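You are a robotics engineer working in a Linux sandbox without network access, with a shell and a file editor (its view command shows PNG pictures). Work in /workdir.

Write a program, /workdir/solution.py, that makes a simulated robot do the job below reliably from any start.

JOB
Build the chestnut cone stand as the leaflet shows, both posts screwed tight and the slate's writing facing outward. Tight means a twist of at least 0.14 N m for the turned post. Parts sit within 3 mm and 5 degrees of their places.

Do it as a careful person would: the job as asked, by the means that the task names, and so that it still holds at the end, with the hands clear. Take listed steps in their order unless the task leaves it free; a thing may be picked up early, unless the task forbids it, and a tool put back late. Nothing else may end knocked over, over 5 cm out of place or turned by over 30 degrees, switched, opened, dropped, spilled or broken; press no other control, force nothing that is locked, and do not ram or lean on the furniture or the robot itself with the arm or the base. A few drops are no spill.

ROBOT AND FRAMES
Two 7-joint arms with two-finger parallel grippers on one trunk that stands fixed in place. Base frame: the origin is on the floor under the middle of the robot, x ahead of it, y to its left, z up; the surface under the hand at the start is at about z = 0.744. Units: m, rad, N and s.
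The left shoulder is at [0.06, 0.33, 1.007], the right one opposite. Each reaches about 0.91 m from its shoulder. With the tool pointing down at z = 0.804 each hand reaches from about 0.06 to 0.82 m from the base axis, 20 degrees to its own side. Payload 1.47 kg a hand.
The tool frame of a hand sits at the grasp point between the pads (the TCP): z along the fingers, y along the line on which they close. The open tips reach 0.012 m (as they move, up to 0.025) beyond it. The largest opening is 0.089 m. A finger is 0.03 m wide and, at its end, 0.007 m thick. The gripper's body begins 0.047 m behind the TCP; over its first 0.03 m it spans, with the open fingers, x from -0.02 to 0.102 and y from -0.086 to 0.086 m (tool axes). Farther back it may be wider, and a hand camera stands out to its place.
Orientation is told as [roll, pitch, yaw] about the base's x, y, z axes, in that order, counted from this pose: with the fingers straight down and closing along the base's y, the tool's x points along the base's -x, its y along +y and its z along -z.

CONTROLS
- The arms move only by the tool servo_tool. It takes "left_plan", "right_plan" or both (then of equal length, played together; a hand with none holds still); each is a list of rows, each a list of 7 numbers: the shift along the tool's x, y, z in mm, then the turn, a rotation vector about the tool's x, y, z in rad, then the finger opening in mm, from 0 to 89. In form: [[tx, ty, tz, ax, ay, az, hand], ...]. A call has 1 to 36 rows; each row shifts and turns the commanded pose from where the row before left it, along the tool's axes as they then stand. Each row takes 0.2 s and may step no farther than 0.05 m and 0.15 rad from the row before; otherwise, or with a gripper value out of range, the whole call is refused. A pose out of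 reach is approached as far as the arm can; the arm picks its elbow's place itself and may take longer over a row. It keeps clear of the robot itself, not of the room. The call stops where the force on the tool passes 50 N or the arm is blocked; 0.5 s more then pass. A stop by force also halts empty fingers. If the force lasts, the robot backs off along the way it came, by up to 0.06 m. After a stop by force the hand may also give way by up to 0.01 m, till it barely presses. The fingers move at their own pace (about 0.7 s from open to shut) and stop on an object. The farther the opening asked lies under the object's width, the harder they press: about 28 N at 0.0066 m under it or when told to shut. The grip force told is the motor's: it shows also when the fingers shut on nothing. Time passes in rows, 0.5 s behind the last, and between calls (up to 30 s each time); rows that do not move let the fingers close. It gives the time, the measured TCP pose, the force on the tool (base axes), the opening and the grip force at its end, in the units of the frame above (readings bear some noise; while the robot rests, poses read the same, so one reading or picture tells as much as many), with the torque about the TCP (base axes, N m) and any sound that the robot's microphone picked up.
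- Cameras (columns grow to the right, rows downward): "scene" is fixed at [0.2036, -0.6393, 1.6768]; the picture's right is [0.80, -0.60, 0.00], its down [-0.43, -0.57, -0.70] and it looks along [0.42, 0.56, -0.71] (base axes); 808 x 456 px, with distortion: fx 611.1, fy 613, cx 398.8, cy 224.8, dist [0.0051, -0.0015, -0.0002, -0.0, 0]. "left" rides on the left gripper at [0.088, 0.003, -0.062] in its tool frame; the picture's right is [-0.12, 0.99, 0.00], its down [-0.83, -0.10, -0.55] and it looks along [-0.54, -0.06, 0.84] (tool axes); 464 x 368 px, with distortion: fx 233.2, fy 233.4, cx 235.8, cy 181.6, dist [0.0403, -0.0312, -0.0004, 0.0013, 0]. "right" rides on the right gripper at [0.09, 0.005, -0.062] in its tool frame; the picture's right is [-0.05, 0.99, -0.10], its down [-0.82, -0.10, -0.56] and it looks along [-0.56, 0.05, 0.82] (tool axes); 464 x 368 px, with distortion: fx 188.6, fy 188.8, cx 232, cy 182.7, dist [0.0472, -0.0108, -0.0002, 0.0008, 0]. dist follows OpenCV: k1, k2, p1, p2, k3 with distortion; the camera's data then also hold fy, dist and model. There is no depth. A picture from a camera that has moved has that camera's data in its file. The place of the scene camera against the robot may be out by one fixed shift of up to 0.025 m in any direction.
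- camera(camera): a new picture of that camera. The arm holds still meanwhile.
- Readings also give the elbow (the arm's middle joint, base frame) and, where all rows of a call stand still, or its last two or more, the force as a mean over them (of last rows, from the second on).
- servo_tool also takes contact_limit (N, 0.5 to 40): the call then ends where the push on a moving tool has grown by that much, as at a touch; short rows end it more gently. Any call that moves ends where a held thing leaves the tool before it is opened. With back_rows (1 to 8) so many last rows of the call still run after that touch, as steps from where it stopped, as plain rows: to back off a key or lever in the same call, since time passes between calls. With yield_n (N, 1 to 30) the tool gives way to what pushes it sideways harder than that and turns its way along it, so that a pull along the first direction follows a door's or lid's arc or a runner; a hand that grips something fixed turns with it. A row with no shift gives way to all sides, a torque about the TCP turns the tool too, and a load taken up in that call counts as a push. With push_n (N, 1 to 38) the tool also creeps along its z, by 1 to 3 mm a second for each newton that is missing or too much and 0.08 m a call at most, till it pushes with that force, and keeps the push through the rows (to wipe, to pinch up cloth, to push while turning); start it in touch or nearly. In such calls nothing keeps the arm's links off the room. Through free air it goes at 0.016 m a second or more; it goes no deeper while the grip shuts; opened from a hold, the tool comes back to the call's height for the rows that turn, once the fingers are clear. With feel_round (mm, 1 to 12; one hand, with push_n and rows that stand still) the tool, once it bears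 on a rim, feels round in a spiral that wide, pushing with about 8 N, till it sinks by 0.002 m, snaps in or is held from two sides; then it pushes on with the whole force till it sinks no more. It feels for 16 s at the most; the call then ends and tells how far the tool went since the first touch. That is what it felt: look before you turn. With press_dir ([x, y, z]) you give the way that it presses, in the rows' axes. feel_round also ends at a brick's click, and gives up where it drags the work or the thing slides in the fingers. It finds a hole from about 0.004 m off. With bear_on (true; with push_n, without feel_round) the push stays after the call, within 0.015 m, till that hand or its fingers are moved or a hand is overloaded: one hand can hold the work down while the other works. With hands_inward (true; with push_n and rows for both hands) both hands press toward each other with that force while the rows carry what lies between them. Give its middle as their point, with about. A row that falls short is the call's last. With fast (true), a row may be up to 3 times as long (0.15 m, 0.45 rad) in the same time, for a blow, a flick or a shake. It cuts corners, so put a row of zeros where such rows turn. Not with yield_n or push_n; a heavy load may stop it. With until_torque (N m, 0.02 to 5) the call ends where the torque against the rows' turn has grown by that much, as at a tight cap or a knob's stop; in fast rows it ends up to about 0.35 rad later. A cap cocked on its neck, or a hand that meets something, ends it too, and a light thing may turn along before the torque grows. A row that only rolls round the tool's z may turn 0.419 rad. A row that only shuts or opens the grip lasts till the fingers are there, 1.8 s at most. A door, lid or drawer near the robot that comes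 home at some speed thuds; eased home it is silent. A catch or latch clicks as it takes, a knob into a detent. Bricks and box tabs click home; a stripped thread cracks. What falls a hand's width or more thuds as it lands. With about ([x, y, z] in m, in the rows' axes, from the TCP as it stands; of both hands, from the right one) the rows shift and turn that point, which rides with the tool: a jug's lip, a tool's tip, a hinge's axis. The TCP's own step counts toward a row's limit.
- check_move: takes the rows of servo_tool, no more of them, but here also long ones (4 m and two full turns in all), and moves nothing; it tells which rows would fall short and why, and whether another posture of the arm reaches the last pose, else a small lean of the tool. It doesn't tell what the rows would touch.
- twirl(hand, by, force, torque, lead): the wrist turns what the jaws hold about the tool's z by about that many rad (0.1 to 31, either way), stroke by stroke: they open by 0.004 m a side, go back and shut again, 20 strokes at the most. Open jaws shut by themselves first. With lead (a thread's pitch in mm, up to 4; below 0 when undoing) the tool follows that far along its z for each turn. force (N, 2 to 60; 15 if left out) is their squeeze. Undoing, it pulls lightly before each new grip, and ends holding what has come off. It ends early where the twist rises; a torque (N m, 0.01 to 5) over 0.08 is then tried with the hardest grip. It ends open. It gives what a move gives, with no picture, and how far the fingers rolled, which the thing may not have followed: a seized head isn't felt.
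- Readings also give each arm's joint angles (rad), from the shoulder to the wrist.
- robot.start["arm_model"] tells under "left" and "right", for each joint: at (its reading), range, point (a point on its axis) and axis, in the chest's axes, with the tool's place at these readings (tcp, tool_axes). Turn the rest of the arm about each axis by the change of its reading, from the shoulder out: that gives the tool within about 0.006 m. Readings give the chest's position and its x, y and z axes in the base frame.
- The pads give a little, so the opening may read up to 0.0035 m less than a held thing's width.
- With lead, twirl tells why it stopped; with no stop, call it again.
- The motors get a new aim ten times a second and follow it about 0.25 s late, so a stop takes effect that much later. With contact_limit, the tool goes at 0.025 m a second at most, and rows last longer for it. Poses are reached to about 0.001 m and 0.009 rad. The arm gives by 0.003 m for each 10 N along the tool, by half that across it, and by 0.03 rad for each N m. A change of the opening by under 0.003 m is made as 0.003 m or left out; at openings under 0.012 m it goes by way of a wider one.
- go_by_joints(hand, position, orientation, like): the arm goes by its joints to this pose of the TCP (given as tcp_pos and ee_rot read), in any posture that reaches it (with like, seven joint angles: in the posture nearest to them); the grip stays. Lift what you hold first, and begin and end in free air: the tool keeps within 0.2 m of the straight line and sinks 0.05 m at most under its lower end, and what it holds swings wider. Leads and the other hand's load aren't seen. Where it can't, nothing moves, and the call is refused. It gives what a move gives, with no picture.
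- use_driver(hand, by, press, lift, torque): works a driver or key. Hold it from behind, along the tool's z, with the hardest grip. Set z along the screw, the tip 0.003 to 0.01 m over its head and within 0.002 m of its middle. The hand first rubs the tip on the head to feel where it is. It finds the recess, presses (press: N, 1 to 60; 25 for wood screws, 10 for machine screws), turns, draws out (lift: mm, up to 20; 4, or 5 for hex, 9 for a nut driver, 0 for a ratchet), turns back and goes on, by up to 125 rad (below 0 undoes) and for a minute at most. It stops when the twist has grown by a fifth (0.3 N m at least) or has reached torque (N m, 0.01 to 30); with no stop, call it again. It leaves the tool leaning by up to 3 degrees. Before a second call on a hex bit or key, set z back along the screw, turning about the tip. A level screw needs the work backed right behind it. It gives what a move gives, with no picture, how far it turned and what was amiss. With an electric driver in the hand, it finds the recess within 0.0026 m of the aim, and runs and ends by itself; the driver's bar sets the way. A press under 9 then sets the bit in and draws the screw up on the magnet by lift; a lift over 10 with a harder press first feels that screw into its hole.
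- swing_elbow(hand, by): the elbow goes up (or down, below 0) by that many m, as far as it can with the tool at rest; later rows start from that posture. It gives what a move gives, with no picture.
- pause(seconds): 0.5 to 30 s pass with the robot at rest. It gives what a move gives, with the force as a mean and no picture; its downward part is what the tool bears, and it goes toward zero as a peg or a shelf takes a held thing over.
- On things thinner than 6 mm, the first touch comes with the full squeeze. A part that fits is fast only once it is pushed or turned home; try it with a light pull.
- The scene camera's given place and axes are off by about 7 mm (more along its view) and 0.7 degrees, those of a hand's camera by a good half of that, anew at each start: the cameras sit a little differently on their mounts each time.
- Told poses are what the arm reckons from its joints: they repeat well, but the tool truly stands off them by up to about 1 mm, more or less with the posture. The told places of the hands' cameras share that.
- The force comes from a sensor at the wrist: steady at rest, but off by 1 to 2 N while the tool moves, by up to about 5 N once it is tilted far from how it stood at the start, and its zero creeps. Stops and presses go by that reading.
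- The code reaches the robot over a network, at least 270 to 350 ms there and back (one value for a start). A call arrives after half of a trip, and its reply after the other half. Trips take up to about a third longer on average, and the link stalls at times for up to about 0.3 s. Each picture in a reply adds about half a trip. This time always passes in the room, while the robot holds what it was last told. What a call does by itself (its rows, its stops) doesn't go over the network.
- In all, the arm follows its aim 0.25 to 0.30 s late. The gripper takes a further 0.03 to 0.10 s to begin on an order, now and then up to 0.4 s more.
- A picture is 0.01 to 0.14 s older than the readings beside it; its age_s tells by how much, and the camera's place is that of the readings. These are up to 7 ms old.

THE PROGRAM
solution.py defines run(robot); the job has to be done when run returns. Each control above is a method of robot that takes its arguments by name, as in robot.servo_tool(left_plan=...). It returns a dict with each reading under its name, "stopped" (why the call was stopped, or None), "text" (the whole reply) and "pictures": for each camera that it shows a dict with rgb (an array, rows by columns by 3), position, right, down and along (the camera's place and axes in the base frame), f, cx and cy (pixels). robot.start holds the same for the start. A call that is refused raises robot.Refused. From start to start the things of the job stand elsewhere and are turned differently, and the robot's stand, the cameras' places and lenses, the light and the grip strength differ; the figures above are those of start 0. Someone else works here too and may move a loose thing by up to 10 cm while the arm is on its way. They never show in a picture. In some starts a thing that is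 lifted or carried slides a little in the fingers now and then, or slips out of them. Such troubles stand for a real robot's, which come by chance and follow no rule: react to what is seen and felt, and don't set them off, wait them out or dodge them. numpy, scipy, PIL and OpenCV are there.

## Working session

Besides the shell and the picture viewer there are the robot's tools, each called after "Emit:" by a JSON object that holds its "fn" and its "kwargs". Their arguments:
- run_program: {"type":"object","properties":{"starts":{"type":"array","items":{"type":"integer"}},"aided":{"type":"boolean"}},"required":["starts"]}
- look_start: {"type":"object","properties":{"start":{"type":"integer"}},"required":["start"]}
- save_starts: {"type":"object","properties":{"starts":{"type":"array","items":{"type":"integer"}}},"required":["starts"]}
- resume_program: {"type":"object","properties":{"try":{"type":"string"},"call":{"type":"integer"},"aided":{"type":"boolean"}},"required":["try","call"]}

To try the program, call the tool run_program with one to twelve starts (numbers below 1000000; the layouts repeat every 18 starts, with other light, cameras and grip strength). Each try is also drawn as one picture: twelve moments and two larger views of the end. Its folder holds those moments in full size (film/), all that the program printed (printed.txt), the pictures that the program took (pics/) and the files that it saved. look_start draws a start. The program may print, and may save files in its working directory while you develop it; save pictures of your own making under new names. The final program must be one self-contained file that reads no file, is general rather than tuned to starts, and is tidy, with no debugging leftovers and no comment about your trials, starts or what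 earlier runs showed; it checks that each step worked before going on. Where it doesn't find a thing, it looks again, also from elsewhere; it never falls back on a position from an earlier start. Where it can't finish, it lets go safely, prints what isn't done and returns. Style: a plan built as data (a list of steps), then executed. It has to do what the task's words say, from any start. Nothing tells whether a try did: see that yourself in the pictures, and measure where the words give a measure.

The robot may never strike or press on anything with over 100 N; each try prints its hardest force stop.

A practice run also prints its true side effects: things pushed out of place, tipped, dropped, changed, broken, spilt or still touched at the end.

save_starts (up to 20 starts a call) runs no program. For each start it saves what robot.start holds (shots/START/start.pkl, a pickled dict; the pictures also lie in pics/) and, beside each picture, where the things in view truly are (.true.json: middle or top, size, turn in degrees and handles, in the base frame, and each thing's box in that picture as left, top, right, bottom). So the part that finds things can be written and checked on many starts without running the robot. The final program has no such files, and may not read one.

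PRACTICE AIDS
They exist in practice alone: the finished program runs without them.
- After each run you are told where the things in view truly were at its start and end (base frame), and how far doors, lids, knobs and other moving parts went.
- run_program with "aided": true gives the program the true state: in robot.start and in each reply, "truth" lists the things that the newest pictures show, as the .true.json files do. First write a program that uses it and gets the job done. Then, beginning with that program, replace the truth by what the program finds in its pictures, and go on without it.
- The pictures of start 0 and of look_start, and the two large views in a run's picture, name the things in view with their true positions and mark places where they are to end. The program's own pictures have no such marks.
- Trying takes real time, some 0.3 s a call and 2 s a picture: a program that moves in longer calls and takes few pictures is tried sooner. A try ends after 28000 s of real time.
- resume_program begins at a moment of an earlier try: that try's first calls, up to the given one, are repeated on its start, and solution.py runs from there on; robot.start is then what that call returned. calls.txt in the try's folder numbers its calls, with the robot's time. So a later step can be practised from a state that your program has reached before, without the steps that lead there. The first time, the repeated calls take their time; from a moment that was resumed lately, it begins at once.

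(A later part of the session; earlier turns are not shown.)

```bash
cd /workdir && cat src/e_scene.py src/f_handling.py
```

```text
# ---------------------------------------------------------------- knowing where things are

class Scene:
    """The arms, the room and the things, and the ways to look at them."""

    def __init__(self, robot):
        link = Link(robot)
        self.arms = [Arm('left', 1, link, self), Arm('right', -1, link, self)]
        self.room, self.foot, self.things = Room(), Foot(1.0), []

    def all(self, kind):
        return [thing for thing in self.things if isinstance(thing, kind)]

    def loose(self, kind):
        return [thing for thing in self.all(kind) if thing.base is not self.foot]

    def fitted(self, kind):
        return [thing for thing in self.all(kind) if thing.base is self.foot]

    def free_seats(self, kind):
        return [seat for seat in kind.seats if not any(thing.seat is seat for thing in self.fitted(kind))]

    def seat_pose(self, seat):
        return self.foot.pose @ self.foot.sized(seat)

    def part_arms(self):
        for arm in self.arms:
            while arm.way_back:
                arm.go_straight(arm.way_back.pop())

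    def viewpoints(self, arm, target, distance, directions, rolls):
        """Postures that show the target from these directions (cost, azimuth, slant), the cheapest first."""
        found = []
        for (cost, azimuth, slant), roll in product(directions, rolls):
            eye = shift(*target) @ turn(Z, azimuth) @ turn(Y, slant) @ turn(Z, roll - azimuth) @ shift(z=distance)
            effort, joints = arm.posture(eye @ DOWN @ inv(arm.camera.gaze), arm.joints)
            if joints is not None:
                found.append((cost + effort, joints))
        room = arm.clearance(np.reshape([joints for _, joints in found], (-1, 7)), hand_balls(OPEN), arm.obstacles())
        return sorted((option for option, free in zip(found, room) if free > 25), key=lambda option: option[0])

    def take_up(self, options):
        """Sends a hand to the first of the viewpoints (arm, posture) that it can get to; gives that arm or None."""
        for arm, joints in options:
            with suppress(Setback):
                arm.other.park()
                arm.go(joints)
                arm.grip(OPEN)
                return arm
        return None

    def face(self, thing, sides, slant, distance=230, lower=0):
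        """Points a free hand's camera at a thing, from as near to one of the sides and the slant as it gets."""
        target = thing.centre - lower * UP
        wishes = unit(np.array(sides) * [1, 1, 0]) * np.sin(slant) + UP * np.cos(slant)
        angles = np.vstack([[0, 0], grid(circle(12), [0.3, 0.55, 0.8, 1.05])])
        rays = (spin(Z, angles[:, 0]) @ spin(Y, angles[:, 1]))[:, :, Z]
        costs, options = 4 * cdist(rays, wishes).min(1), []
        for arm in (arm for arm in self.arms if not arm.held):
            sight = target + rays[:, None] * np.arange(70, distance, 20)[:, None]
            blocked = gap(arm.obstacles(thing, thing.base), sight, 0) < 0
            directions = np.c_[costs + 3 * blocked, angles][costs < 5]
            for extra in (0, 70):
                found = self.viewpoints(arm, target, distance + extra, directions, circle(8))
                options += [(cost + extra / 100, arm, joints) for cost, joints in found[:6:2]]
        return self.take_up(option[1:] for option in sorted(options, key=lambda option: option[0])[:4])

    def inspect(self, thing, side, slant):
        if not (arm := self.face(thing, [side], slant)):
            raise Setback(f'no hand can get a view of the {thing.name}')
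        return arm.look()

    def survey(self, spots=((490, 280), (780, 280))):
        """Pictures of the whole table from above; each hand takes the spots on its own side."""
        views = []
        for arm, (x, y) in product(self.arms, spots):
            target = (x, np.copysign(y, arm.shoulder[Y]), self.room.table)
            options = self.viewpoints(arm, target, 410, [(0, 0, 0), (3, pi, 0.3)], [-pi / 2, pi / 2])
            if self.take_up((arm, joints) for _, joints in options):
                views.append(arm.look())
        return views

    def tour(self, arm, target, count=5):
        """Pictures of a point from poses that differ as much as the arm's reach allows."""
        options = self.viewpoints(arm, target, 280, grid([0], circle(8), [0.35, 0.7]), circle(8))
        joints = np.reshape([option[1] for option in options], (-1, 7))
        joints = joints[arm.tool(joints)[:, Z, 3] > self.room.table + 125]
        poses, novelty, chosen = arm.tool(joints), np.full(len(joints), 9.0), []
        for _ in range(min(count, len(joints))):
            best = np.argmax(novelty - awkwardness(joints))
            distance, angle = apart(poses[best], poses)
            novelty = np.minimum(novelty, angle + distance / 300)
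            chosen.append(joints[best])
        chosen.sort(key=lambda posture: posture[6])
        return [arm.look() for posture in chosen if self.take_up([(arm, posture)])]

    def find_foot(self, views):
        """Finds the foot, and from it the kit's scale, the table's height and the cameras' seats."""
        self.room.front, self.room.back = table_extent(views, self.room.table)
        self.foot.pose = guesses(self.foot, np.eye(4), self.room.table, views, [], self.room.back)[0][1]
        return self.calibrate(views)

    def calibrate(self, views):
        calibrate(self.foot, views, self.things)
        if agreement(self.foot, views, self.things)[0] < 0.7:
            return False
        self.room.table = self.foot.pose[Z, 3]
        self.room.front, self.room.back = table_extent(views, self.room.table)
        self.things = [self.foot]
        return True

    def sightings(self, thing, views):
        """Yields (merit, pose) for a thing: flat on the table, then flat on the foot, at a seat, or lying askew."""
        def merit(score, share):
            return score + share if share > 0.5 else 0
        starts = [(0.8, self.seat_pose(seat)) for seat in self.free_seats(type(thing))]
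        for level, rest in product((self.room.table, self.foot.centre[Z]), thing.rests):
            found = []
            for score, thing.pose in guesses(thing, rest, level, views, self.things, self.room.back):
                if score > 0.35:
                    starts.append((score - 0.12, thing.pose))
                    found.append((merit(score, fit(thing, views, self.things)[0]), thing.pose))
            yield from found
            if any(sighting[0] > 1.75 for sighting in found):
                return
        for score, thing.pose in starts if thing.seats else []:
            yield merit(score, fit(thing, views, self.things, (8, 8, 8, 0.15, 0.15, 0.1))[0]), thing.pose

    def find(self, kind, views):
        """Looks for one more thing of this kind; tells whether it is there."""
        thing = kind(self.foot.scale)
        merit, thing.pose = max(self.sightings(thing, views), key=lambda found: found[0], default=(0, None))
        if merit > 1.3:
            self.things.append(thing)
        return merit > 1.3

    def find_missing(self, views):
        """Looks for whatever of the kit is not known; tells whether all of it is known now."""
        for kind, count in KIT.items():
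            if kind is Slate and self.all(Holder) and not self.all(Slate):
                slate = Slate(self.foot.scale)
                slate.base, slate.seat = self.all(Holder)[0], Holder.groove
                if agreement(slate, views, self.things, 2.5)[0] > 0.35:
                    self.things.append(slate)
            while len(self.all(kind)) < count and self.find(kind, views):
                pass
        return all(len(self.all(kind)) == count for kind, count in KIT.items())

    def learn(self):
        """Finds everything for the first time."""
        for arm in self.arms:
            arm.park()
        self.things = []
        views = self.survey()
        if not self.find_foot(views):
            views += self.survey(SECOND_LOOK)
            if not self.find_foot(views):
                raise Setback('the foot was not found')
        self.find_missing(views)
        close = [view for arm in self.arms[::-1] for view in self.tour(arm, self.foot.centre)]
        if not self.calibrate(views + close):
            self.things = []
            raise Setback('the pictures of the foot do not agree')
        self.complete(views)

    def complete(self, views):
        if not self.find_missing(views):
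            self.find_missing(views + self.survey(SECOND_LOOK))

    def relearn(self):
        """Looks over the table again, and finds anew whatever is not where it was."""
        views = self.survey()
        if fit(self.foot, views, self.things)[0] < 0.6:
            self.foot.pose = guesses(self.foot, np.eye(4), self.room.table, views, [], self.room.back)[0][1]
            fit(self.foot, views, self.things)
        for thing in self.things[1:]:
            share, count = agreement(thing, views, self.things, 2.5)
            if count > 20 and share < (0.3 if thing.base else 0.6):
                self.things.remove(thing)
        self.complete(views)

    def confirm(self, thing, views):
        """Refits a thing in close pictures, checks that its neighbours are in place, and tells how far it was off."""
        thing = thing.base or thing
        before = thing.pose
        share, count = fit(thing, views, self.things, spread=(3, 3, 0, 0, 0, 0.03))
        if count < 20 or share < 0.55:
            thing.pose = before
        if count >= 20 and share < 0.55:
            raise Setback(f'the {thing.name} is not where it was')
        for other in self.things[1:]:
            if not other.base and all(other is not arm.held for arm in self.arms):
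                share, count = agreement(other, views, self.things, 5)
                if count > 35 and share < 0.3 and norm(other.centre - thing.centre) < 200:
                    raise Setback(f'the {other.name} is not where it was')
        distance, angle = apart(before, thing.pose)
        return distance + 60 * angle

    def free_spots(self, radius, besides):
        """Places on the table with so much room round them."""
        spots = grid(np.arange(460, 721, 20), np.arange(-500, 501, 20), [self.room.table])
        room = np.minimum.reduce([gap([thing for thing in self.things if thing is not besides], spots[:, None], 0),
                                  spots[:, X] - 40 - np.interp(spots[:, Y], TABLE_Y, self.room.front),
                                  np.interp(spots[:, Y], TABLE_Y, self.room.back) - spots[:, X]])
        return spots[room > radius]


KIT = {Rail: 1, Holder: 1, Slate: 1, Cone: 3, Post: 2}  # besides the foot, in the order of looking for them
SECOND_LOOK = ((480, 60), (720, 60), (600, 480))


# ---------------------------------------------------------------- grasps

# pose: of the tool, in the thing's frame; opening: on the way in and out; width: in the grip; out: how it is lifted
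Grasp = namedtuple('Grasp', 'cost pose opening width out')
# pose: where the thing is let go; rise: the way from there to where it comes in from
Target = namedtuple('Target', 'cost pose rise')
Transfer = namedtuple('Transfer', 'cost arm thing grasp joints')

LIFT = 60.0
HOVER = shift(z=-75)  # from a grasp back to where the hand looks at the thing once more


def pinch(site, floor, opening, width, depths):
    """The tool pose that grips at a site (z along the fingers), as deep as the floor allows; None if too shallow."""
    corners = place(site, grid([-FINGER_HALF_WIDTH, FINGER_HALF_WIDTH], [-1, 1], [0]) * [1, (opening + width) / 4 + 5, 1])
    depth = min((corners[:, Z].min() - floor) / max(-site[Z, Z], 1e-3), depths[1])
    return site @ shift(z=depth - tip_length(width)) if depth >= depths[0] else None


def beside_axis(thing, height):
    """A frame on a round thing's axis: x along the axis, z as far upward as it can be."""
    axis = thing.pose[:3, Z]
    across = unit(np.cross(UP + [1e-3, 0, 0], axis))
    return frame(np.c_[axis, across, np.cross(axis, across)], thing.point(0, 0, height))


def sites(origin, pitches, leans=(0,)):
    """Grip sites (pitch, lean, pose) from above a frame, with the fingers closing along its y."""
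    return [(pitch, lean, origin @ turn(X, radians(lean)) @ turn(Y, radians(pitch)) @ turn(Z, flip) @ DOWN)
            for pitch, lean, flip in product(pitches, leans, (0, pi))]


def as_grasps(thing, rows, out=LIFT * UP):
    return [Grasp(cost, inv(thing.pose) @ tool, opening, width, out)
            for cost, tool, opening, width in rows if tool is not None]


def post_side_grasps(post):
    width, rows = 24 * post.scale, []
    floor = post.centre[Z] - width / 2 + 1.5
    for height, room in product((52, 66), (22, 9)):
        for pitch, lean, site in sites(beside_axis(post, height), range(-50, 51, 10), (0, -12, 12)):
            cost = abs(pitch - 35) / 40 + abs(lean) / 8 + (height > 60) * 0.2 + (room < 20) * 0.5
            least = 4 - FINGER_HALF_WIDTH * np.tan(radians(abs(pitch))) * 0.7
            rows.append((cost, pinch(site, floor, width + room, width, (least, 18)), width + room, width))
    return as_grasps(post, rows)


def post_top_grasps(post):
    width = 24 * post.scale
    grip = post.pose @ shift(z=85 * post.scale - 14)
    return as_grasps(post, [(0, grip @ turn(Z, yaw) @ DOWN, width + 26, width) for yaw in circle(12)])


def cone_grasps(cone):
    rows, lying = [], cone.pose[Z, Z] < 0.7
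    leans = (0, -10, 10, -20, 20, -28, 28, -35, 35) if lying else range(-180, 180, 20)
    for height in (140, 130, 116, 100):
        for pitch, lean, site in sites(beside_axis(cone, height), (-45, -30, -20, -10, 0, 10, 20, 35, 55), leans):
            width = 2 * cone.radius(height + FINGER_HALF_WIDTH / np.cos(radians(pitch)) / cone.scale) * cone.scale
            cost = (140 - height) / 40 + abs(pitch - 15) / 40 + lying * abs(lean) / 20
            opening = width + (7 if lying and abs(lean) > 25 else 10)
            rows.append((cost, pinch(site, cone.pose[Z, 3] - 1, opening, width, (4, 16)), opening, width))
    return as_grasps(cone, rows, LIFT * UP if lying else 130 * cone.scale * cone.pose[:3, Z])


def rail_web_grasps(rail):
    """The fingers in two of the big holes: enough to slide the rail, though not to carry it."""
    rows, floor = [], rail.pose[Z, 3] + 1.5
    width = 80 * rail.scale - 2 * np.sqrt((22.7 * rail.scale) ** 2 - 13 ** 2)
    for x in (-40, 40):
        origin = frame(rail.pose[:3, :3], rail.point(x, 0, 12)) @ turn(Z, pi / 2)
        for pitch, _, site in sites(origin, range(-48, 49, 8)):
            rows.append((abs(pitch) / 15, pinch(site, floor, width, width, (-9, 12)), width + 18, width))
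    return as_grasps(rail, rows, 0 * UP)


def rail_grasps(rail):
    """Grips across the rail's width."""
    rows, width = [], 58 * rail.scale
    for x in range(-60, 61, 20):
        floor = rail.point(x, 0, 0)[Z] + 1.5
        for pitch, _, site in sites(frame(rail.pose[:3, :3], rail.point(x, 0, 12)), range(-32, 33, 8)):
            rows.append((abs(pitch) / 25 + abs(x) / 35, pinch(site, floor, width, width, (-4, 12)), width + 16, width))
    return as_grasps(rail, rows)


def slate_grasps(slate):
    """Grips over the upper edge. Far from the shoulder the slate is drawn out of its holder leaning."""
    grasps, width = [], 7 * slate.scale
    for x, lean in product((0, -35, 35), (0, -6, 6, -12, 12, -18, 18, -24, 24)):
        leaning = turn(X, radians(lean))
        for pitch, _, site in sites(shift(x * slate.scale, 0, 60 * slate.scale), (0, -15, 15, -30, 30)):
            tool = pinch(site, 60 * slate.scale - 26 - abs(pitch) / 8, width, width, (0, 30))
            cost = abs(pitch) / 30 + abs(lean) / 6 + abs(x) / 50
            grasps.append(Grasp(cost, leaning @ tool, 30 + 1.7 * abs(lean), width, LIFT * (slate.pose @ leaning)[:3, Z]))
    return grasps


def hold_of(thing, grasp):
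    """The thing's pose in the tool frame once it is gripped; a slate takes on the lean of the fingers."""
    if isinstance(thing, Slate) and grasp.width < 20:
        out = grasp.out @ thing.pose[:3, :3]
        return inv(grasp.pose) @ turn(X, np.arctan2(-out[Y], out[Z]))
    return inv(grasp.pose)


# ---------------------------------------------------------------- planning a transfer

def cheapest(options, price, limit=150, enough=8):
    """The best result of price(*option), whose first item is a cost that is never under the option's own."""
    results = []
    for option in islice(sorted((o for o in options if o[0] < np.inf), key=lambda o: o[0]), limit):
        if len(results) == enough or any(option[0] > result[0] - 0.1 for result in results):
            break
        if result := price(*option):
            results.append(result)
    return min(results, key=lambda result: result[0], default=None)


def crowding(arm, thing, pose, tools, opening):
    """A cost for how near the hand comes at these tool poses to other things; endless if it would touch one."""
    balls = hand_balls(opening)
    centres, radii = place(tools, balls[:, :3]), balls[:, 3]
    own = thing.distance(place(thing.pose @ inv(pose), centres)) - radii
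    room = gap(arm.obstacles(thing), centres, radii).min()
    if min(room, own.min(), gap([arm.scene.room], centres, radii).min()) < 1:
        return np.inf
    return max(10 - room, 0) ** 2 / 40


def plan_placing(arm, thing, hold, opening, start, targets):
    """The best target with its cost, the poses that carry a thing to above it and the postures from there on."""
    def price(cost, target, joints):
        tool = target.pose @ inv(hold)
        above = shift(*target.rise) @ tool
        inward = np.concatenate([line(above, tool, 10), line(tool, tool @ BACK, 10)])
        cost += crowding(arm, thing, target.pose, inward[-7:], opening)
        balls = hand_balls(opening)
        if cost == np.inf or gap(obstacles, place(inward, balls[:, :3]), balls[:, 3]).min() < 1:
            return None
        path = arm.servo_path(joints, line(tool, above, 30))
        if path is None or arm.clearance(joints, balls, obstacles) < 1:
            return None
        carriage = arm.carriage(start, path[-1], arm.tool_balls(opening, (thing, hold)), obstacles, inward[::2])
        return carriage and (cost + max(awkwardness(carriage[1]).max() - awkwardness(joints), 0), target, *carriage)
    obstacles, options = arm.obstacles(thing), []
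    for target in targets:
        effort, joints = arm.posture(target.pose @ inv(hold), start)
        options.append((target.cost + effort, target, joints))
    return cheapest(options, price)


def plan_picking(arm, thing, grasp, joints):
    """The extra cost of a grasp and the postures before it and after lifting, or None if it cannot be made."""
    tool = thing.pose @ grasp.pose
    cost = crowding(arm, thing, thing.pose, line(tool @ HOVER, tool, 8), grasp.opening)
    if cost == np.inf or arm.clearance(joints, hand_balls(grasp.opening), arm.obstacles()) < 1:
        return None
    paths = [arm.servo_path(joints, line(tool, end, 40)) for end in (tool @ HOVER, shift(*grasp.out) @ tool)]
    return None if any(path is None for path in paths) else (cost, paths[0][-1], paths[1][-1])


def reachable(arms, things, grasps_of):
    """Options (cost, arm, thing, grasp, posture) for all the grasps that an arm can reach."""
    options = []
    for thing in things:
        for grasp, arm in product(grasps_of(thing), arms):
            effort, joints = arm.posture(thing.pose @ grasp.pose, arm.joints)
            if joints is not None:
                options.append((grasp.cost + effort, arm, thing, grasp, joints))
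    return options


def plan_transfer(arms, things, grasps_of, targets):
    """The best way to take one of the things so that it can be put at one of the targets, or None."""
    def price(cost, arm, thing, grasp, joints):
        picking = plan_picking(arm, thing, grasp, joints)
        placing = picking and plan_placing(
            arm, thing, hold_of(thing, grasp), release_opening(thing, grasp.width), picking[2], targets)
        return placing and Transfer(cost + picking[0] + max(placing[0] - 1, 0), arm, thing, grasp, picking[1])
    return cheapest(reachable(arms, things, grasps_of), price, 400)


def release_opening(thing, width):
    return width + {Post: 20, Rail: 12, Cone: 8, Slate: 6}[type(thing)]


# ---------------------------------------------------------------- taking and putting

def grasp_firmly(arm, thing, width):
    """Shuts the fingers on a thing; on a soft one step by step, until they press with about 10 N."""
    if thing.soft:
        arm.grip(width + 1)
        while arm.squeeze < 7.5 and arm.opening > width - 16:
            arm.grip(arm.opening - (max((10 - arm.squeeze) / 2.2, 3) if arm.squeeze > 1 else 3.5))
    else:
        arm.grip(width - 16)
    if arm.squeeze < 4 or arm.width < 2 or not -12 < arm.width - width < 5:
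        raise Setback(f'the fingers did not close on the {thing.name}')


def reach_for(scene, plan):
    """Puts the open fingers round a thing as plan() says, after a last look from close by; gives the transfer."""
    for _ in range(3):
        transfer = plan()
        if not transfer:
            return None
        _, arm, thing, grasp, joints = transfer
        arm.other.park()
        arm.grip(min(arm.opening, grasp.opening))
        arm.go(joints)
        arm.grip(grasp.opening)
        if scene.confirm(thing, [arm.look()]) < 5:
            break
    tool = thing.pose @ grasp.pose
    arm.move(tool @ shift(z=-55))
    if arm.touch(tool, force=5, step=4) and apart(arm.pose, tool)[0] > 4:
        raise Setback(f'the fingers met something on their way to the {thing.name}')
    return transfer


def take(scene, plan):
    """Takes a thing as plan() says; gives the arm that holds it, or None if there is no plan."""
    if not (transfer := reach_for(scene, plan)):
        return None
    _, arm, thing, grasp, _ = transfer
    tool = thing.pose @ grasp.pose
    grasp_firmly(arm, thing, grasp.width)
    drift = (inv(tool) @ arm.pose)[:3, 3] * [1, 0, 1]
    arm.held, arm.hold = thing, shift(*-drift) @ hold_of(thing, grasp)
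    thing.pose = arm.pose @ arm.hold
    arm.source = Target(0, thing.pose, grasp.out)
    arm.move(shift(*grasp.out) @ tool, step=8)
    return arm


def check_hold(scene, arm, views):
    """Sees how the thing lies in the fingers now: it may have slid, most likely downward, or swung between the pads."""
    thing, tool = arm.held, arm.pose
    thing.pose = known = tool @ arm.hold
    before, count = agreement(thing, views, scene.things)
    pads = tool @ turn(Y, np.arctan2(tool[Z, X], tool[Z, Z]))  # between the pads, with z upward
    slips = grid(range(-20, 21, 4), [0], range(-30, 21, 2), [0], 0.1 * np.sinh(np.linspace(-2.6, 2.6, 17)), [0])
    doubt = np.sqrt(abs(slips)) @ [3, 0, 0.5, 0, 22, 0] + 0.1 * np.maximum(slips[:, Z], 0)
    poses = pads @ nudge(slips) @ inv(pads) @ known
    best = np.argmax(support(thing, poses, views) - doubt)
    thing.pose = poses[best]
    spread = thing.play_in_hand + (slips[best] != 0) * np.array([2, 0, 1, 0, 0.03, 0])
    after, _ = fit(thing, views, scene.things, spread, pads, (5, 3, 2))
    if count > 10 and after > max(before - 0.03, 0.45):
        arm.hold = inv(tool) @ thing.pose
    else:
        thing.pose = known


def bring(arm, targets):
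    """Carries the held thing slowly to above the best of the targets, and gives that target."""
    arm.other.park()
    placing = plan_placing(arm, arm.held, arm.hold, release_opening(arm.held, arm.width), arm.joints, targets)
    if not placing:
        raise Setback(f'there is no way to bring the {arm.held.name} to its place')
    _, target, poses, onward = placing
    arm.sweep(np.concatenate([line(a, b, 15, 0.06) for a, b in zip([arm.aim, *poses], poses)]))
    arm.held.pose, arm.claim = arm.pose @ arm.hold, onward[::-3]
    return target


def lower(scene, arm, target, lookers, play, feel):
    """Lowers the held thing until it touches down at the target; where it is held up too early, looks and aims anew."""
    def is_down():
        off = (arm.pose - home)[:3, 3]
        hand_rests = gap(arm.obstacles(), *arm.body(arm.joints, hand_balls(arm.width))) < 1.5
        return off[Z] < (30 if hand_rests else play) and norm(np.cross(off, way)) < play + 2
    on_foot, way = inv(scene.foot.pose) @ target.pose, unit(target.rise)
    for attempt in range(4):
        views = [looker.look() for looker in lookers]
        check_hold(scene, arm, views)
        scene.confirm(scene.foot, views)
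        home = scene.foot.pose @ on_foot @ inv(arm.hold)
        if attempt and is_down():
            return
        raised = shift(z=7 * bool(attempt)) @ arm.aim
        above = shift(*(raised - home)[Z, 3] * way) @ home
        arm.sweep(np.concatenate([line(arm.aim, raised, 4), line(raised, above, 5, 0.05)]))
        arm.touch(shift(*-(play + 2.5) * way) @ home, step=3 if attempt else 4)
        if is_down() or feel and arm.feel_in():
            return
    arm.move(shift(*target.rise) @ home, step=8)
    raise Setback(f'the {arm.held.name} does not go down into its place')


def set_down(scene, arm, targets, play, feel=False):
    """Brings the held thing to one of the targets while the other hand watches; gives the arms that see it there."""
    target = bring(arm, targets)
    sides = [arm.pose[:3, Y], -arm.pose[:3, Y]] + [arm.pose[:3, Z]] * isinstance(arm.held, Cone)
    watcher = scene.face(arm.held, sides, 0.95, lower=0.7 * target.rise[Z])
    lookers = [arm, watcher] if watcher else [arm]
    lower(scene, arm, target, lookers, play, feel)
    return lookers


def let_go(arm):
    thing = arm.held
    thing.pose, arm.held = arm.pose @ arm.hold, None
    arm.grip(release_opening(thing, arm.width + 2))
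    arm.withdraw()
    return thing


def put_down(scene, arm, targets):
    """Leaves the held thing at one of the targets, which are all at one height."""
    set_down(scene, arm, targets, play=12)
    thing = let_go(arm)
    thing.pose = shift(z=(targets[0].pose - thing.pose)[Z, 3]) @ thing.pose


def table_targets(thing, rest, spots, wish):
    """Three of the spots near a wish as targets in a rest pose; a lying thing best has its lower end away from the robot."""
    chosen = []
    for spot in sorted(spots, key=lambda spot: norm(spot[:2] - wish)):
        if len(chosen) < 3 and all(norm(spot - other) > 70 for other in chosen):
            chosen.append(spot)
    return [Target(0.2 * rank + (1 + np.cos(yaw)) * rest[X, Z], shift(*spot) @ turn(Z, yaw) @ thing.sized(rest), 45 * UP)
            for rank, spot in enumerate(chosen) for yaw in circle(12)]


def fetch_nearer(scene, kind, grasps_of):
    """Lays a thing that cannot be brought to its place in one go where it can be gripped better."""
    for thing in sorted(scene.loose(kind), key=lambda thing: -thing.centre[X]):
        targets = table_targets(thing, kind.rests[0], scene.free_spots(110, thing), (540, 0))
        arm = take(scene, lambda: plan_transfer(scene.arms, [thing], grasps_of, targets))
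        if arm:
            return put_down(scene, arm, targets)
    raise Setback(f'no {kind.name} can be gripped' if scene.loose(kind) else f'no {kind.name} was found')
```

```bash
cd /workdir && cat src/g_steps.py
```

```text
# ---------------------------------------------------------------- the steps

TIGHT = 0.2  # N m
FINGER_ROOM = 13.0  # from the middle of the shut fingers to a side that they are to push
THREAD = 5.0  # how far a post sinks while it is screwed in


def stretch(arm, pose):
    return norm(pose[:2, 3] - arm.shoulder[:2])


def least_stretch(scene, pose):
    return min(stretch(arm, pose) for arm in scene.arms)


def by_reach(scene, kind):
    """The free seats for a kind of part, in the order of their distance from the nearer shoulder."""
    return sorted(scene.free_seats(kind), key=lambda seat: least_stretch(scene, scene.seat_pose(seat)))


def at_a_seat(scene, kind, within):
    """A part that stands at a free seat but does not count as fitted, and that seat."""
    pairs = ((thing, seat) for thing, seat in product(scene.loose(kind), scene.free_seats(kind))
             if apart(thing.pose, scene.seat_pose(seat))[0] < within and thing.pose[Z, Z] > 0.95)
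    return next(pairs, (None, None))


def next_parts(scene, kind):
    """The loose parts of a kind; those that lie in the way on the foot come first."""
    if not scene.loose(kind):
        raise Setback(f'no {kind.name} was found')
    return [thing for thing in scene.loose(kind) if scene.foot.distance(thing.centre) < 25] or scene.loose(kind)


def is_seated(scene, thing, seat, views):
    """Measures a part against its seat, and counts it as fitted if it is there."""
    fit(scene.foot, views, scene.things, spread=(3, 3, 0, 0, 0, 0.03))
    thing.pose = goal = scene.seat_pose(seat)
    middle = thing.centre
    share, _ = fit(thing, views, scene.things, (1.5, 1.5, 3, 0.03, 0.03, 0 if isinstance(thing, (Post, Cone)) else 0.03))
    if share > 0.5 and norm(thing.centre - middle) < 3.5 and apart(goal, thing.pose)[1] < radians(4.5):
        thing.base, thing.seat = scene.foot, seat
    return thing.base is scene.foot


def check_seated(scene, thing, seat, lookers=()):
    """Checks a part in its seat from where the hands are and, in doubt, from both sides of the stand."""
    if lookers and is_seated(scene, thing, seat, [arm.look() for arm in lookers]):
        return
    clear_hands(scene)
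    if not is_seated(scene, thing, seat, [scene.inspect(thing, way * scene.foot.pose[:3, Y], 0.8) for way in (1, -1)]):
        raise Setback(f'the {thing.name} does not sit in its place')


def stand_post(scene, stud):
    """Stands a post on its brass end, where the hand that is to screw it in can take it from above."""
    arm = min(scene.arms, key=lambda arm: stretch(arm, scene.seat_pose(stud)))
    for _ in range(4):
        standing = [post for post in scene.loose(Post) if post.pose[Z, Z] > 0.9]
        if standing:
            return standing[0]
        wish = (560, 0.7 * scene.seat_pose(stud)[Y, 3] + 0.3 * arm.shoulder[Y])
        spots = [spot for spot in scene.free_spots(60, None) if stretch(arm, shift(*spot)) < 660]
        targets = table_targets(scene.foot, np.eye(4), spots, wish)
        taker = take(scene, lambda: plan_transfer(scene.arms, next_parts(scene, Post), post_side_grasps, targets))
        if taker:
            put_down(scene, taker, targets)
        else:
            fetch_nearer(scene, Post, post_side_grasps)
    raise Setback('no post could be stood up')


def reach_post(scene, post):
    """Puts the open fingers round a post that stands on its stud, and gives that arm."""
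    def price(cost, arm, thing, grasp, joints):
        picking = plan_picking(arm, thing, grasp, joints)
        return picking and Transfer(cost + picking[0], arm, thing, grasp, picking[1])
    if not (transfer := reach_for(scene, lambda: cheapest(reachable(scene.arms, [post], post_top_grasps), price))):
        raise Setback('no hand gets at the post')
    return transfer.arm


def screw_down(arm):
    """Turns the post between the fingers until it is tight, and draws the hand up off it."""
    for _ in range(3):
        stopped = arm.command('twirl', hand=arm.name, by=25.0, force=15.0, lead=1.0, torque=TIGHT) or ''
        arm.opening = arm.width
        if stopped:
            break
    arm.grip(50)
    arm.move(shift(z=75) @ arm.aim)
    if 'twist' not in stopped:
        raise Setback('the post did not come tight')


def fit_post(scene):
    post, stud = at_a_seat(scene, Post, 9)
    if post:
        arm = reach_post(scene, post)
    else:
        stud = by_reach(scene, Post)[0]
        post = stand_post(scene, stud)
        start = scene.seat_pose(stud @ shift(z=THREAD))
        targets = [Target(0, start @ turn(Z, yaw), 40 * UP) for yaw in circle(12)]
        if not (arm := take(scene, lambda: plan_transfer(scene.arms, [post], post_top_grasps, targets))):
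            raise Setback('no hand can bring the post to its stud')
        set_down(scene, arm, targets, play=1.5, feel=True)
        arm.other.park()
        post.pose, arm.held = start, None
    screw_down(arm)
    check_seated(scene, post, stud, [arm])


def slides_freely(scene, thing, poses, length, width):
    """Whether a flat thing can be slid through these poses without meeting another one or leaving the table."""
    along, across = np.linspace(-length / 2, length / 2, 23), np.linspace(-width / 2, width / 2, 7)
    rims = place(poses, thing.scale * np.vstack([grid(along, across[::6], [10]), grid(along[::22], across, [10])]))
    room = gap([other for other in scene.things if thing not in (other, other.base)] + [scene.room], rims, 0)
    on_table = poses[-1, X, 3] > np.interp(poses[-1, Y, 3], TABLE_Y, scene.room.front) + 100
    return on_table and (room >= np.minimum(room[0] - 1 + np.arange(len(room)), 6)).all()


def plan_push(scene):
    """How to push the foot by one of its sides until a hand can work above each free stud; None if it is to stay."""
    def strain(pose):
        return max([686] + [least_stretch(scene, pose @ foot.sized(stud)) for stud in scene.free_seats(Post)])

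    def price(cost, side, way):
        if not slides_freely(scene, foot, line(foot.pose, way @ foot.pose, 5), 340, 115):
            return None
        for (_, _, site), arm in product(sites(side, (0, -12, 12), (0, -8, -16, -22)), scene.arms):
            tool = pinch(site, scene.room.table + 14 * foot.scale, 0, 0, (-30, 30))
            joints = arm.posture(tool, arm.joints)[1]
            poses = np.concatenate([line(tool, way @ tool, 3), line(way @ tool, way @ tool @ BACK, 10)])
            if joints is not None and crowding(arm, foot, foot.pose, line(tool @ BACK, tool, 8), 0) < np.inf:
                before, after = arm.servo_path(joints, line(tool, tool @ BACK, 20)), arm.servo_path(joints, poses)
                if before is not None and after is not None:
                    if arm.clearance(after, hand_balls(0), arm.obstacles(foot)).min() > 1:
                        return cost, arm, before[-1], tool, way
        return None
    foot, options = scene.foot, []
    if strain(foot.pose) < 698:
        return None
    for (yaw, half), length in product(zip(circle(4), (57.5, 170) * 2), range(5, 130, 5)):
        side = foot.pose @ turn(Z, yaw) @ shift(0, -half * foot.scale - FINGER_ROOM, 24 * foot.scale)
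        gain = strain(foot.pose) - strain(shift(*length * side[:3, Y]) @ foot.pose) - length / 15
        if gain > 3:
            options.append((-gain, side, shift(*(length + FINGER_ROOM - 7) * side[:3, Y])))
    return cheapest(options, price)


def push_foot(scene):
    if not (push := plan_push(scene)):
        return
    _, arm, joints, tool, way = push
    arm.other.park()
    arm.go(joints)
    arm.grip(0)
    if scene.confirm(scene.foot, [arm.look()]) > 4 or arm.touch(tool, force=5) and apart(arm.pose, tool)[0] > 4:
        raise Setback('the fingers did not get behind the foot')
    arm.touch(way @ tool, force=25)
    slack = shift(*-(FINGER_ROOM - 7) * unit(way[:3, 3]))
    scene.foot.pose = slack @ shift(*(arm.pose - tool)[:2, 3]) @ scene.foot.pose
    arm.move(slack @ arm.aim @ HOVER, step=10)
    arm.grip(OPEN)
    refind(scene, scene.foot, arm)


def rail_targets(scene):
    return [Target(0, scene.seat_pose(Rail.seats[0]) @ turn(Z, yaw), 45 * UP) for yaw in (0, pi)]


def plan_slide(scene, rail):
    """The shortest slide over the table after which the rail can be gripped firmly: a transfer and an end pose."""
    start, pivot = rail.pose, shift(*rail.centre)
    others = [thing for thing in scene.things if thing is not rail]
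    grips = sorted(reachable(scene.arms, [rail], rail_web_grasps), key=lambda option: option[0])
    grips = [(option, picking) for option in grips if (picking := plan_picking(*option[1:]))]
    moves = grid(range(-240, 21, 15), range(-300, 301, 25), [0], [0], [0], radians(range(-45, 46, 9)))
    ends = pivot @ nudge(moves) @ inv(pivot) @ start
    reach = np.array([least_stretch(scene, end) for end in ends])
    order = np.argsort(norm(moves * [1, 1, 0, 0, 0, 200], axis=1) + 2 * np.maximum(reach - 700, 0))
    for end in ends[order[reach[order] < 790]]:
        poses = line(start, end, 10, 0.06)
        if not slides_freely(scene, rail, poses, 330, 58):
            continue
        rail.pose = shift(10) @ end
        onward = plan_transfer(scene.arms, [rail], rail_grasps, rail_targets(scene))
        rail.pose = start
        for (cost, arm, _, grasp, joints), picking in grips if onward else []:
            tools = np.concatenate([poses @ grasp.pose, line(end @ grasp.pose, end @ grasp.pose @ BACK, 20)])
            path = arm.servo_path(joints, tools)
            if path is not None and arm.clearance(path, hand_balls(grasp.opening), others).min() > 3:
                return Transfer(cost, arm, rail, grasp, picking[1]), end
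    raise Setback('the rail cannot be brought into reach')


def refind(scene, thing, arm):
    """Sees where a thing has got to after this arm has slid it."""
    views = [arm.look(), scene.inspect(thing, (-1, 0, 0), 0.3)]
    if fit(thing, views, scene.things, reaches=(16, 12, 9, 6, 3, 2, 1.5))[0] < 0.6:
        raise Setback(f'the {thing.name} did not go where it was slid')


def slide_rail(scene, rail):
    transfer, end = plan_slide(scene, rail)
    arm, grasp = reach_for(scene, lambda: transfer).arm, transfer.grasp
    arm.grip(grasp.width + 9)
    while arm.squeeze < 2 and arm.opening > grasp.width:
        arm.grip(arm.opening - 3)
    arm.follow(line(rail.pose, end, 5, 0.03) @ grasp.pose, contact_limit=8.0)
    rail.pose = end if apart(arm.pose, end @ grasp.pose)[0] < 8 else shift(*(arm.pose - end @ grasp.pose)[:2, 3]) @ end
    arm.grip(grasp.opening)
    arm.withdraw()
    refind(scene, rail, arm)


def sits_already(scene, kind):
    """Whether a part that does not count as fitted turns out to be in its seat."""
    thing, seat = at_a_seat(scene, kind, 8)
    with suppress(Setback):
        if thing:
            check_seated(scene, thing, seat)
    return thing and thing.base is scene.foot


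def fit_rail(scene):
    def plan(most):
        transfer = plan_transfer(scene.arms, [rail], rail_grasps, rail_targets(scene))
        return transfer if transfer and transfer.grasp.cost < most else None
    if sits_already(scene, Rail):
        return
    rail = next_parts(scene, Rail)[0]
    for most in (1.6 if rail.pose[Z, 3] < scene.room.table + 3 else np.inf, np.inf, np.inf):
        if arm := take(scene, lambda: plan(most)):
            break
        slide_rail(scene, rail)
    else:
        raise Setback('the rail did not come into reach')
    lookers = set_down(scene, arm, rail_targets(scene), play=5)
    check_seated(scene, let_go(arm), Rail.seats[0], lookers)


def fit_cone(scene):
    if sits_already(scene, Cone):
        return
    cone, cup = at_a_seat(scene, Cone, 35)
    cup = cup if cone else by_reach(scene, Cone)[-1]
    targets = [Target(drop / 12, scene.seat_pose(cup) @ shift(z=drop) @ turn(Z, yaw), (135 * scene.foot.scale - drop) * UP)
               for yaw, drop in product(circle(24), (0, 10, 20))]
    for _ in range(3):
        cones = [cone] if cone else next_parts(scene, Cone)
        if arm := take(scene, lambda: plan_transfer(scene.arms, cones, cone_grasps, targets)):
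            break
        fetch_nearer(scene, Cone, cone_grasps)
    else:
        raise Setback('no cone can be brought to the rail')
    lookers = set_down(scene, arm, targets, play=2.5)
    check_seated(scene, let_go(arm), cup, lookers)


def writing_on(slate, view, side, others):
    """How mottled a face of the slate looks (about 0.1 and more with writing), or None if it does not show."""
    points = grid(np.linspace(-48, 48, 49), [3.5 * side], np.linspace(20, 48, 15))
    spots = place(slate.pose, points * slate.scale)
    sight = unit(view.eye - spots)
    seen = view.shows(spots) & ~meets([other for other in others if other is not slate], spots, sight)
    if seen.mean() < 0.5 or np.mean(sight @ slate.pose[:3, Y]) * side < 0.3:
        return None
    light = sample(view.light, view.project(spots[seen])[0])
    return np.percentile(light, 93) - np.percentile(light, 25)


def read_slate(scene, slate):
    """Sees which face bears the writing, and turns the slate's frame so that this is its side of -y."""
    toward_robot = -1 if slate.pose[X, Y] > 0 else 1
    for side in (toward_robot, -toward_robot):
        view = scene.inspect(slate, side * slate.pose[:3, Y], 0.75)
        scene.confirm(slate, [view])
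        mottling = writing_on(slate, view, side, scene.things)
        if mottling is not None:
            if (mottling > 0.07) == (side > 0):
                slate.seat = slate.seat @ turn(Z, pi)
            return
    raise Setback('neither face of the slate could be seen')


def slate_targets(scene):
    """The slate with its lower edge in the slot's mouth, leaning outward so that the hand clears rail and cones."""
    poses = [(lean, scene.seat_pose(shift(0, -39.5, 21)) @ turn(X, radians(lean))) for lean in range(6, 22, 3)]
    return [Target(lean / 15, pose, 40 * pose[:3, Z]) for lean, pose in poses]


def right_slate(scene, arm):
    """Loosens the grip and draws the fingers up and inward, so that the slate comes upright and sinks into the slot."""
    slate, arm.held = arm.held, None
    arm.grip(13)
    tips = place(inv(arm.hold), [[0, 0, tip_length(13)]])[0]
    tops = scene.seat_pose(shift(0, -40, 72)) @ turn(X, radians(range(12, 27, 2))) @ shift(0, *-tips[1:]) @ inv(arm.hold)
    balls = hand_balls(13)
    top = tops[np.minimum(gap(arm.obstacles(slate), place(tops, balls[:, :3]), balls[:, 3]), 7).argmax()]
    inward = scene.foot.pose[:3, Y]
    arm.sweep(np.concatenate([line(arm.aim, top, 3), [shift(*sway * inward) @ top for sway in (2, 3, 3, 0, -2, -2, 0)]]))
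    arm.withdraw(step=5)
    slate.pose = scene.seat_pose(Slate.seats[0])


def fit_slate(scene):
    if sits_already(scene, Slate):
        return
    slate = next_parts(scene, Slate)[0]
    read_slate(scene, slate)
    if not (arm := take(scene, lambda: plan_transfer(scene.arms, [slate], slate_grasps, slate_targets(scene)))):
        raise Setback('no hand can bring the slate to the slot')
    lookers = set_down(scene, arm, slate_targets(scene), play=2.2)
    right_slate(scene, arm)
    check_seated(scene, slate, Slate.seats[0], lookers)


def clear_hands(scene):
    with suppress(Setback):
        scene.arms[0].park()
    for arm in scene.arms[::-1]:
        arm.park()


# ---------------------------------------------------------------- the plan

def has(kind, count):
    return lambda scene: len(scene.fitted(kind)) >= count


Step = namedtuple('Step', 'name action done')

PLAN = [
    Step('find the parts', Scene.learn, lambda scene: scene.things),
    Step('bring the foot into reach', push_foot, lambda scene: scene.things and not plan_push(scene)),
    Step('screw in the first post', fit_post, has(Post, 1)),
    Step('screw in the second post', fit_post, has(Post, 2)),
    Step('lay the rail on the posts', fit_rail, has(Rail, 1)),
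    Step('set in the first cone', fit_cone, has(Cone, 1)),
    Step('set in the second cone', fit_cone, has(Cone, 2)),
    Step('set in the third cone', fit_cone, has(Cone, 3)),
    Step('stand the slate in the slot, its writing outward', fit_slate, has(Slate, 1)),
    Step('take the hands clear', clear_hands, lambda scene: all(arm.parked for arm in scene.arms)),
]
ATTEMPTS = 4


def free_hands(scene):
    """Puts down whatever is still held, and takes the hands up and away."""
    for arm in scene.arms:
        if arm.held:
            put_down(scene, arm, [arm.source])
        if arm.clearance(arm.joints, arm.tool_balls(), scene.things) < 15:
            arm.grip(max(arm.opening, arm.width + 8))
            arm.withdraw()
    clear_hands(scene)


def carry_out(scene, step, look_first):
    """Tries a step, after a fresh look at the table if need be; tells whether it went through."""
    try:
        if look_first:
            free_hands(scene)
            if scene.things:
                scene.relearn()
        step.action(scene)
    except Setback as setback:
        print(f'{step.name}: {setback}')
        return False
    return True


def run(robot):
    scene, attempts, went_well = Scene(robot), Counter(), True
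    while open_steps := [step for step in PLAN if not step.done(scene)]:
        attempts[open_steps[0]] += 1
        if attempts[open_steps[0]] > ATTEMPTS:
            with suppress(Setback):
                free_hands(scene)
            print('Not done:', '; '.join(step.name for step in PLAN if not step.done(scene))[:60])
            return
        went_well = carry_out(scene, open_steps[0], look_first=not went_well)
    print('The stand is built.')
```

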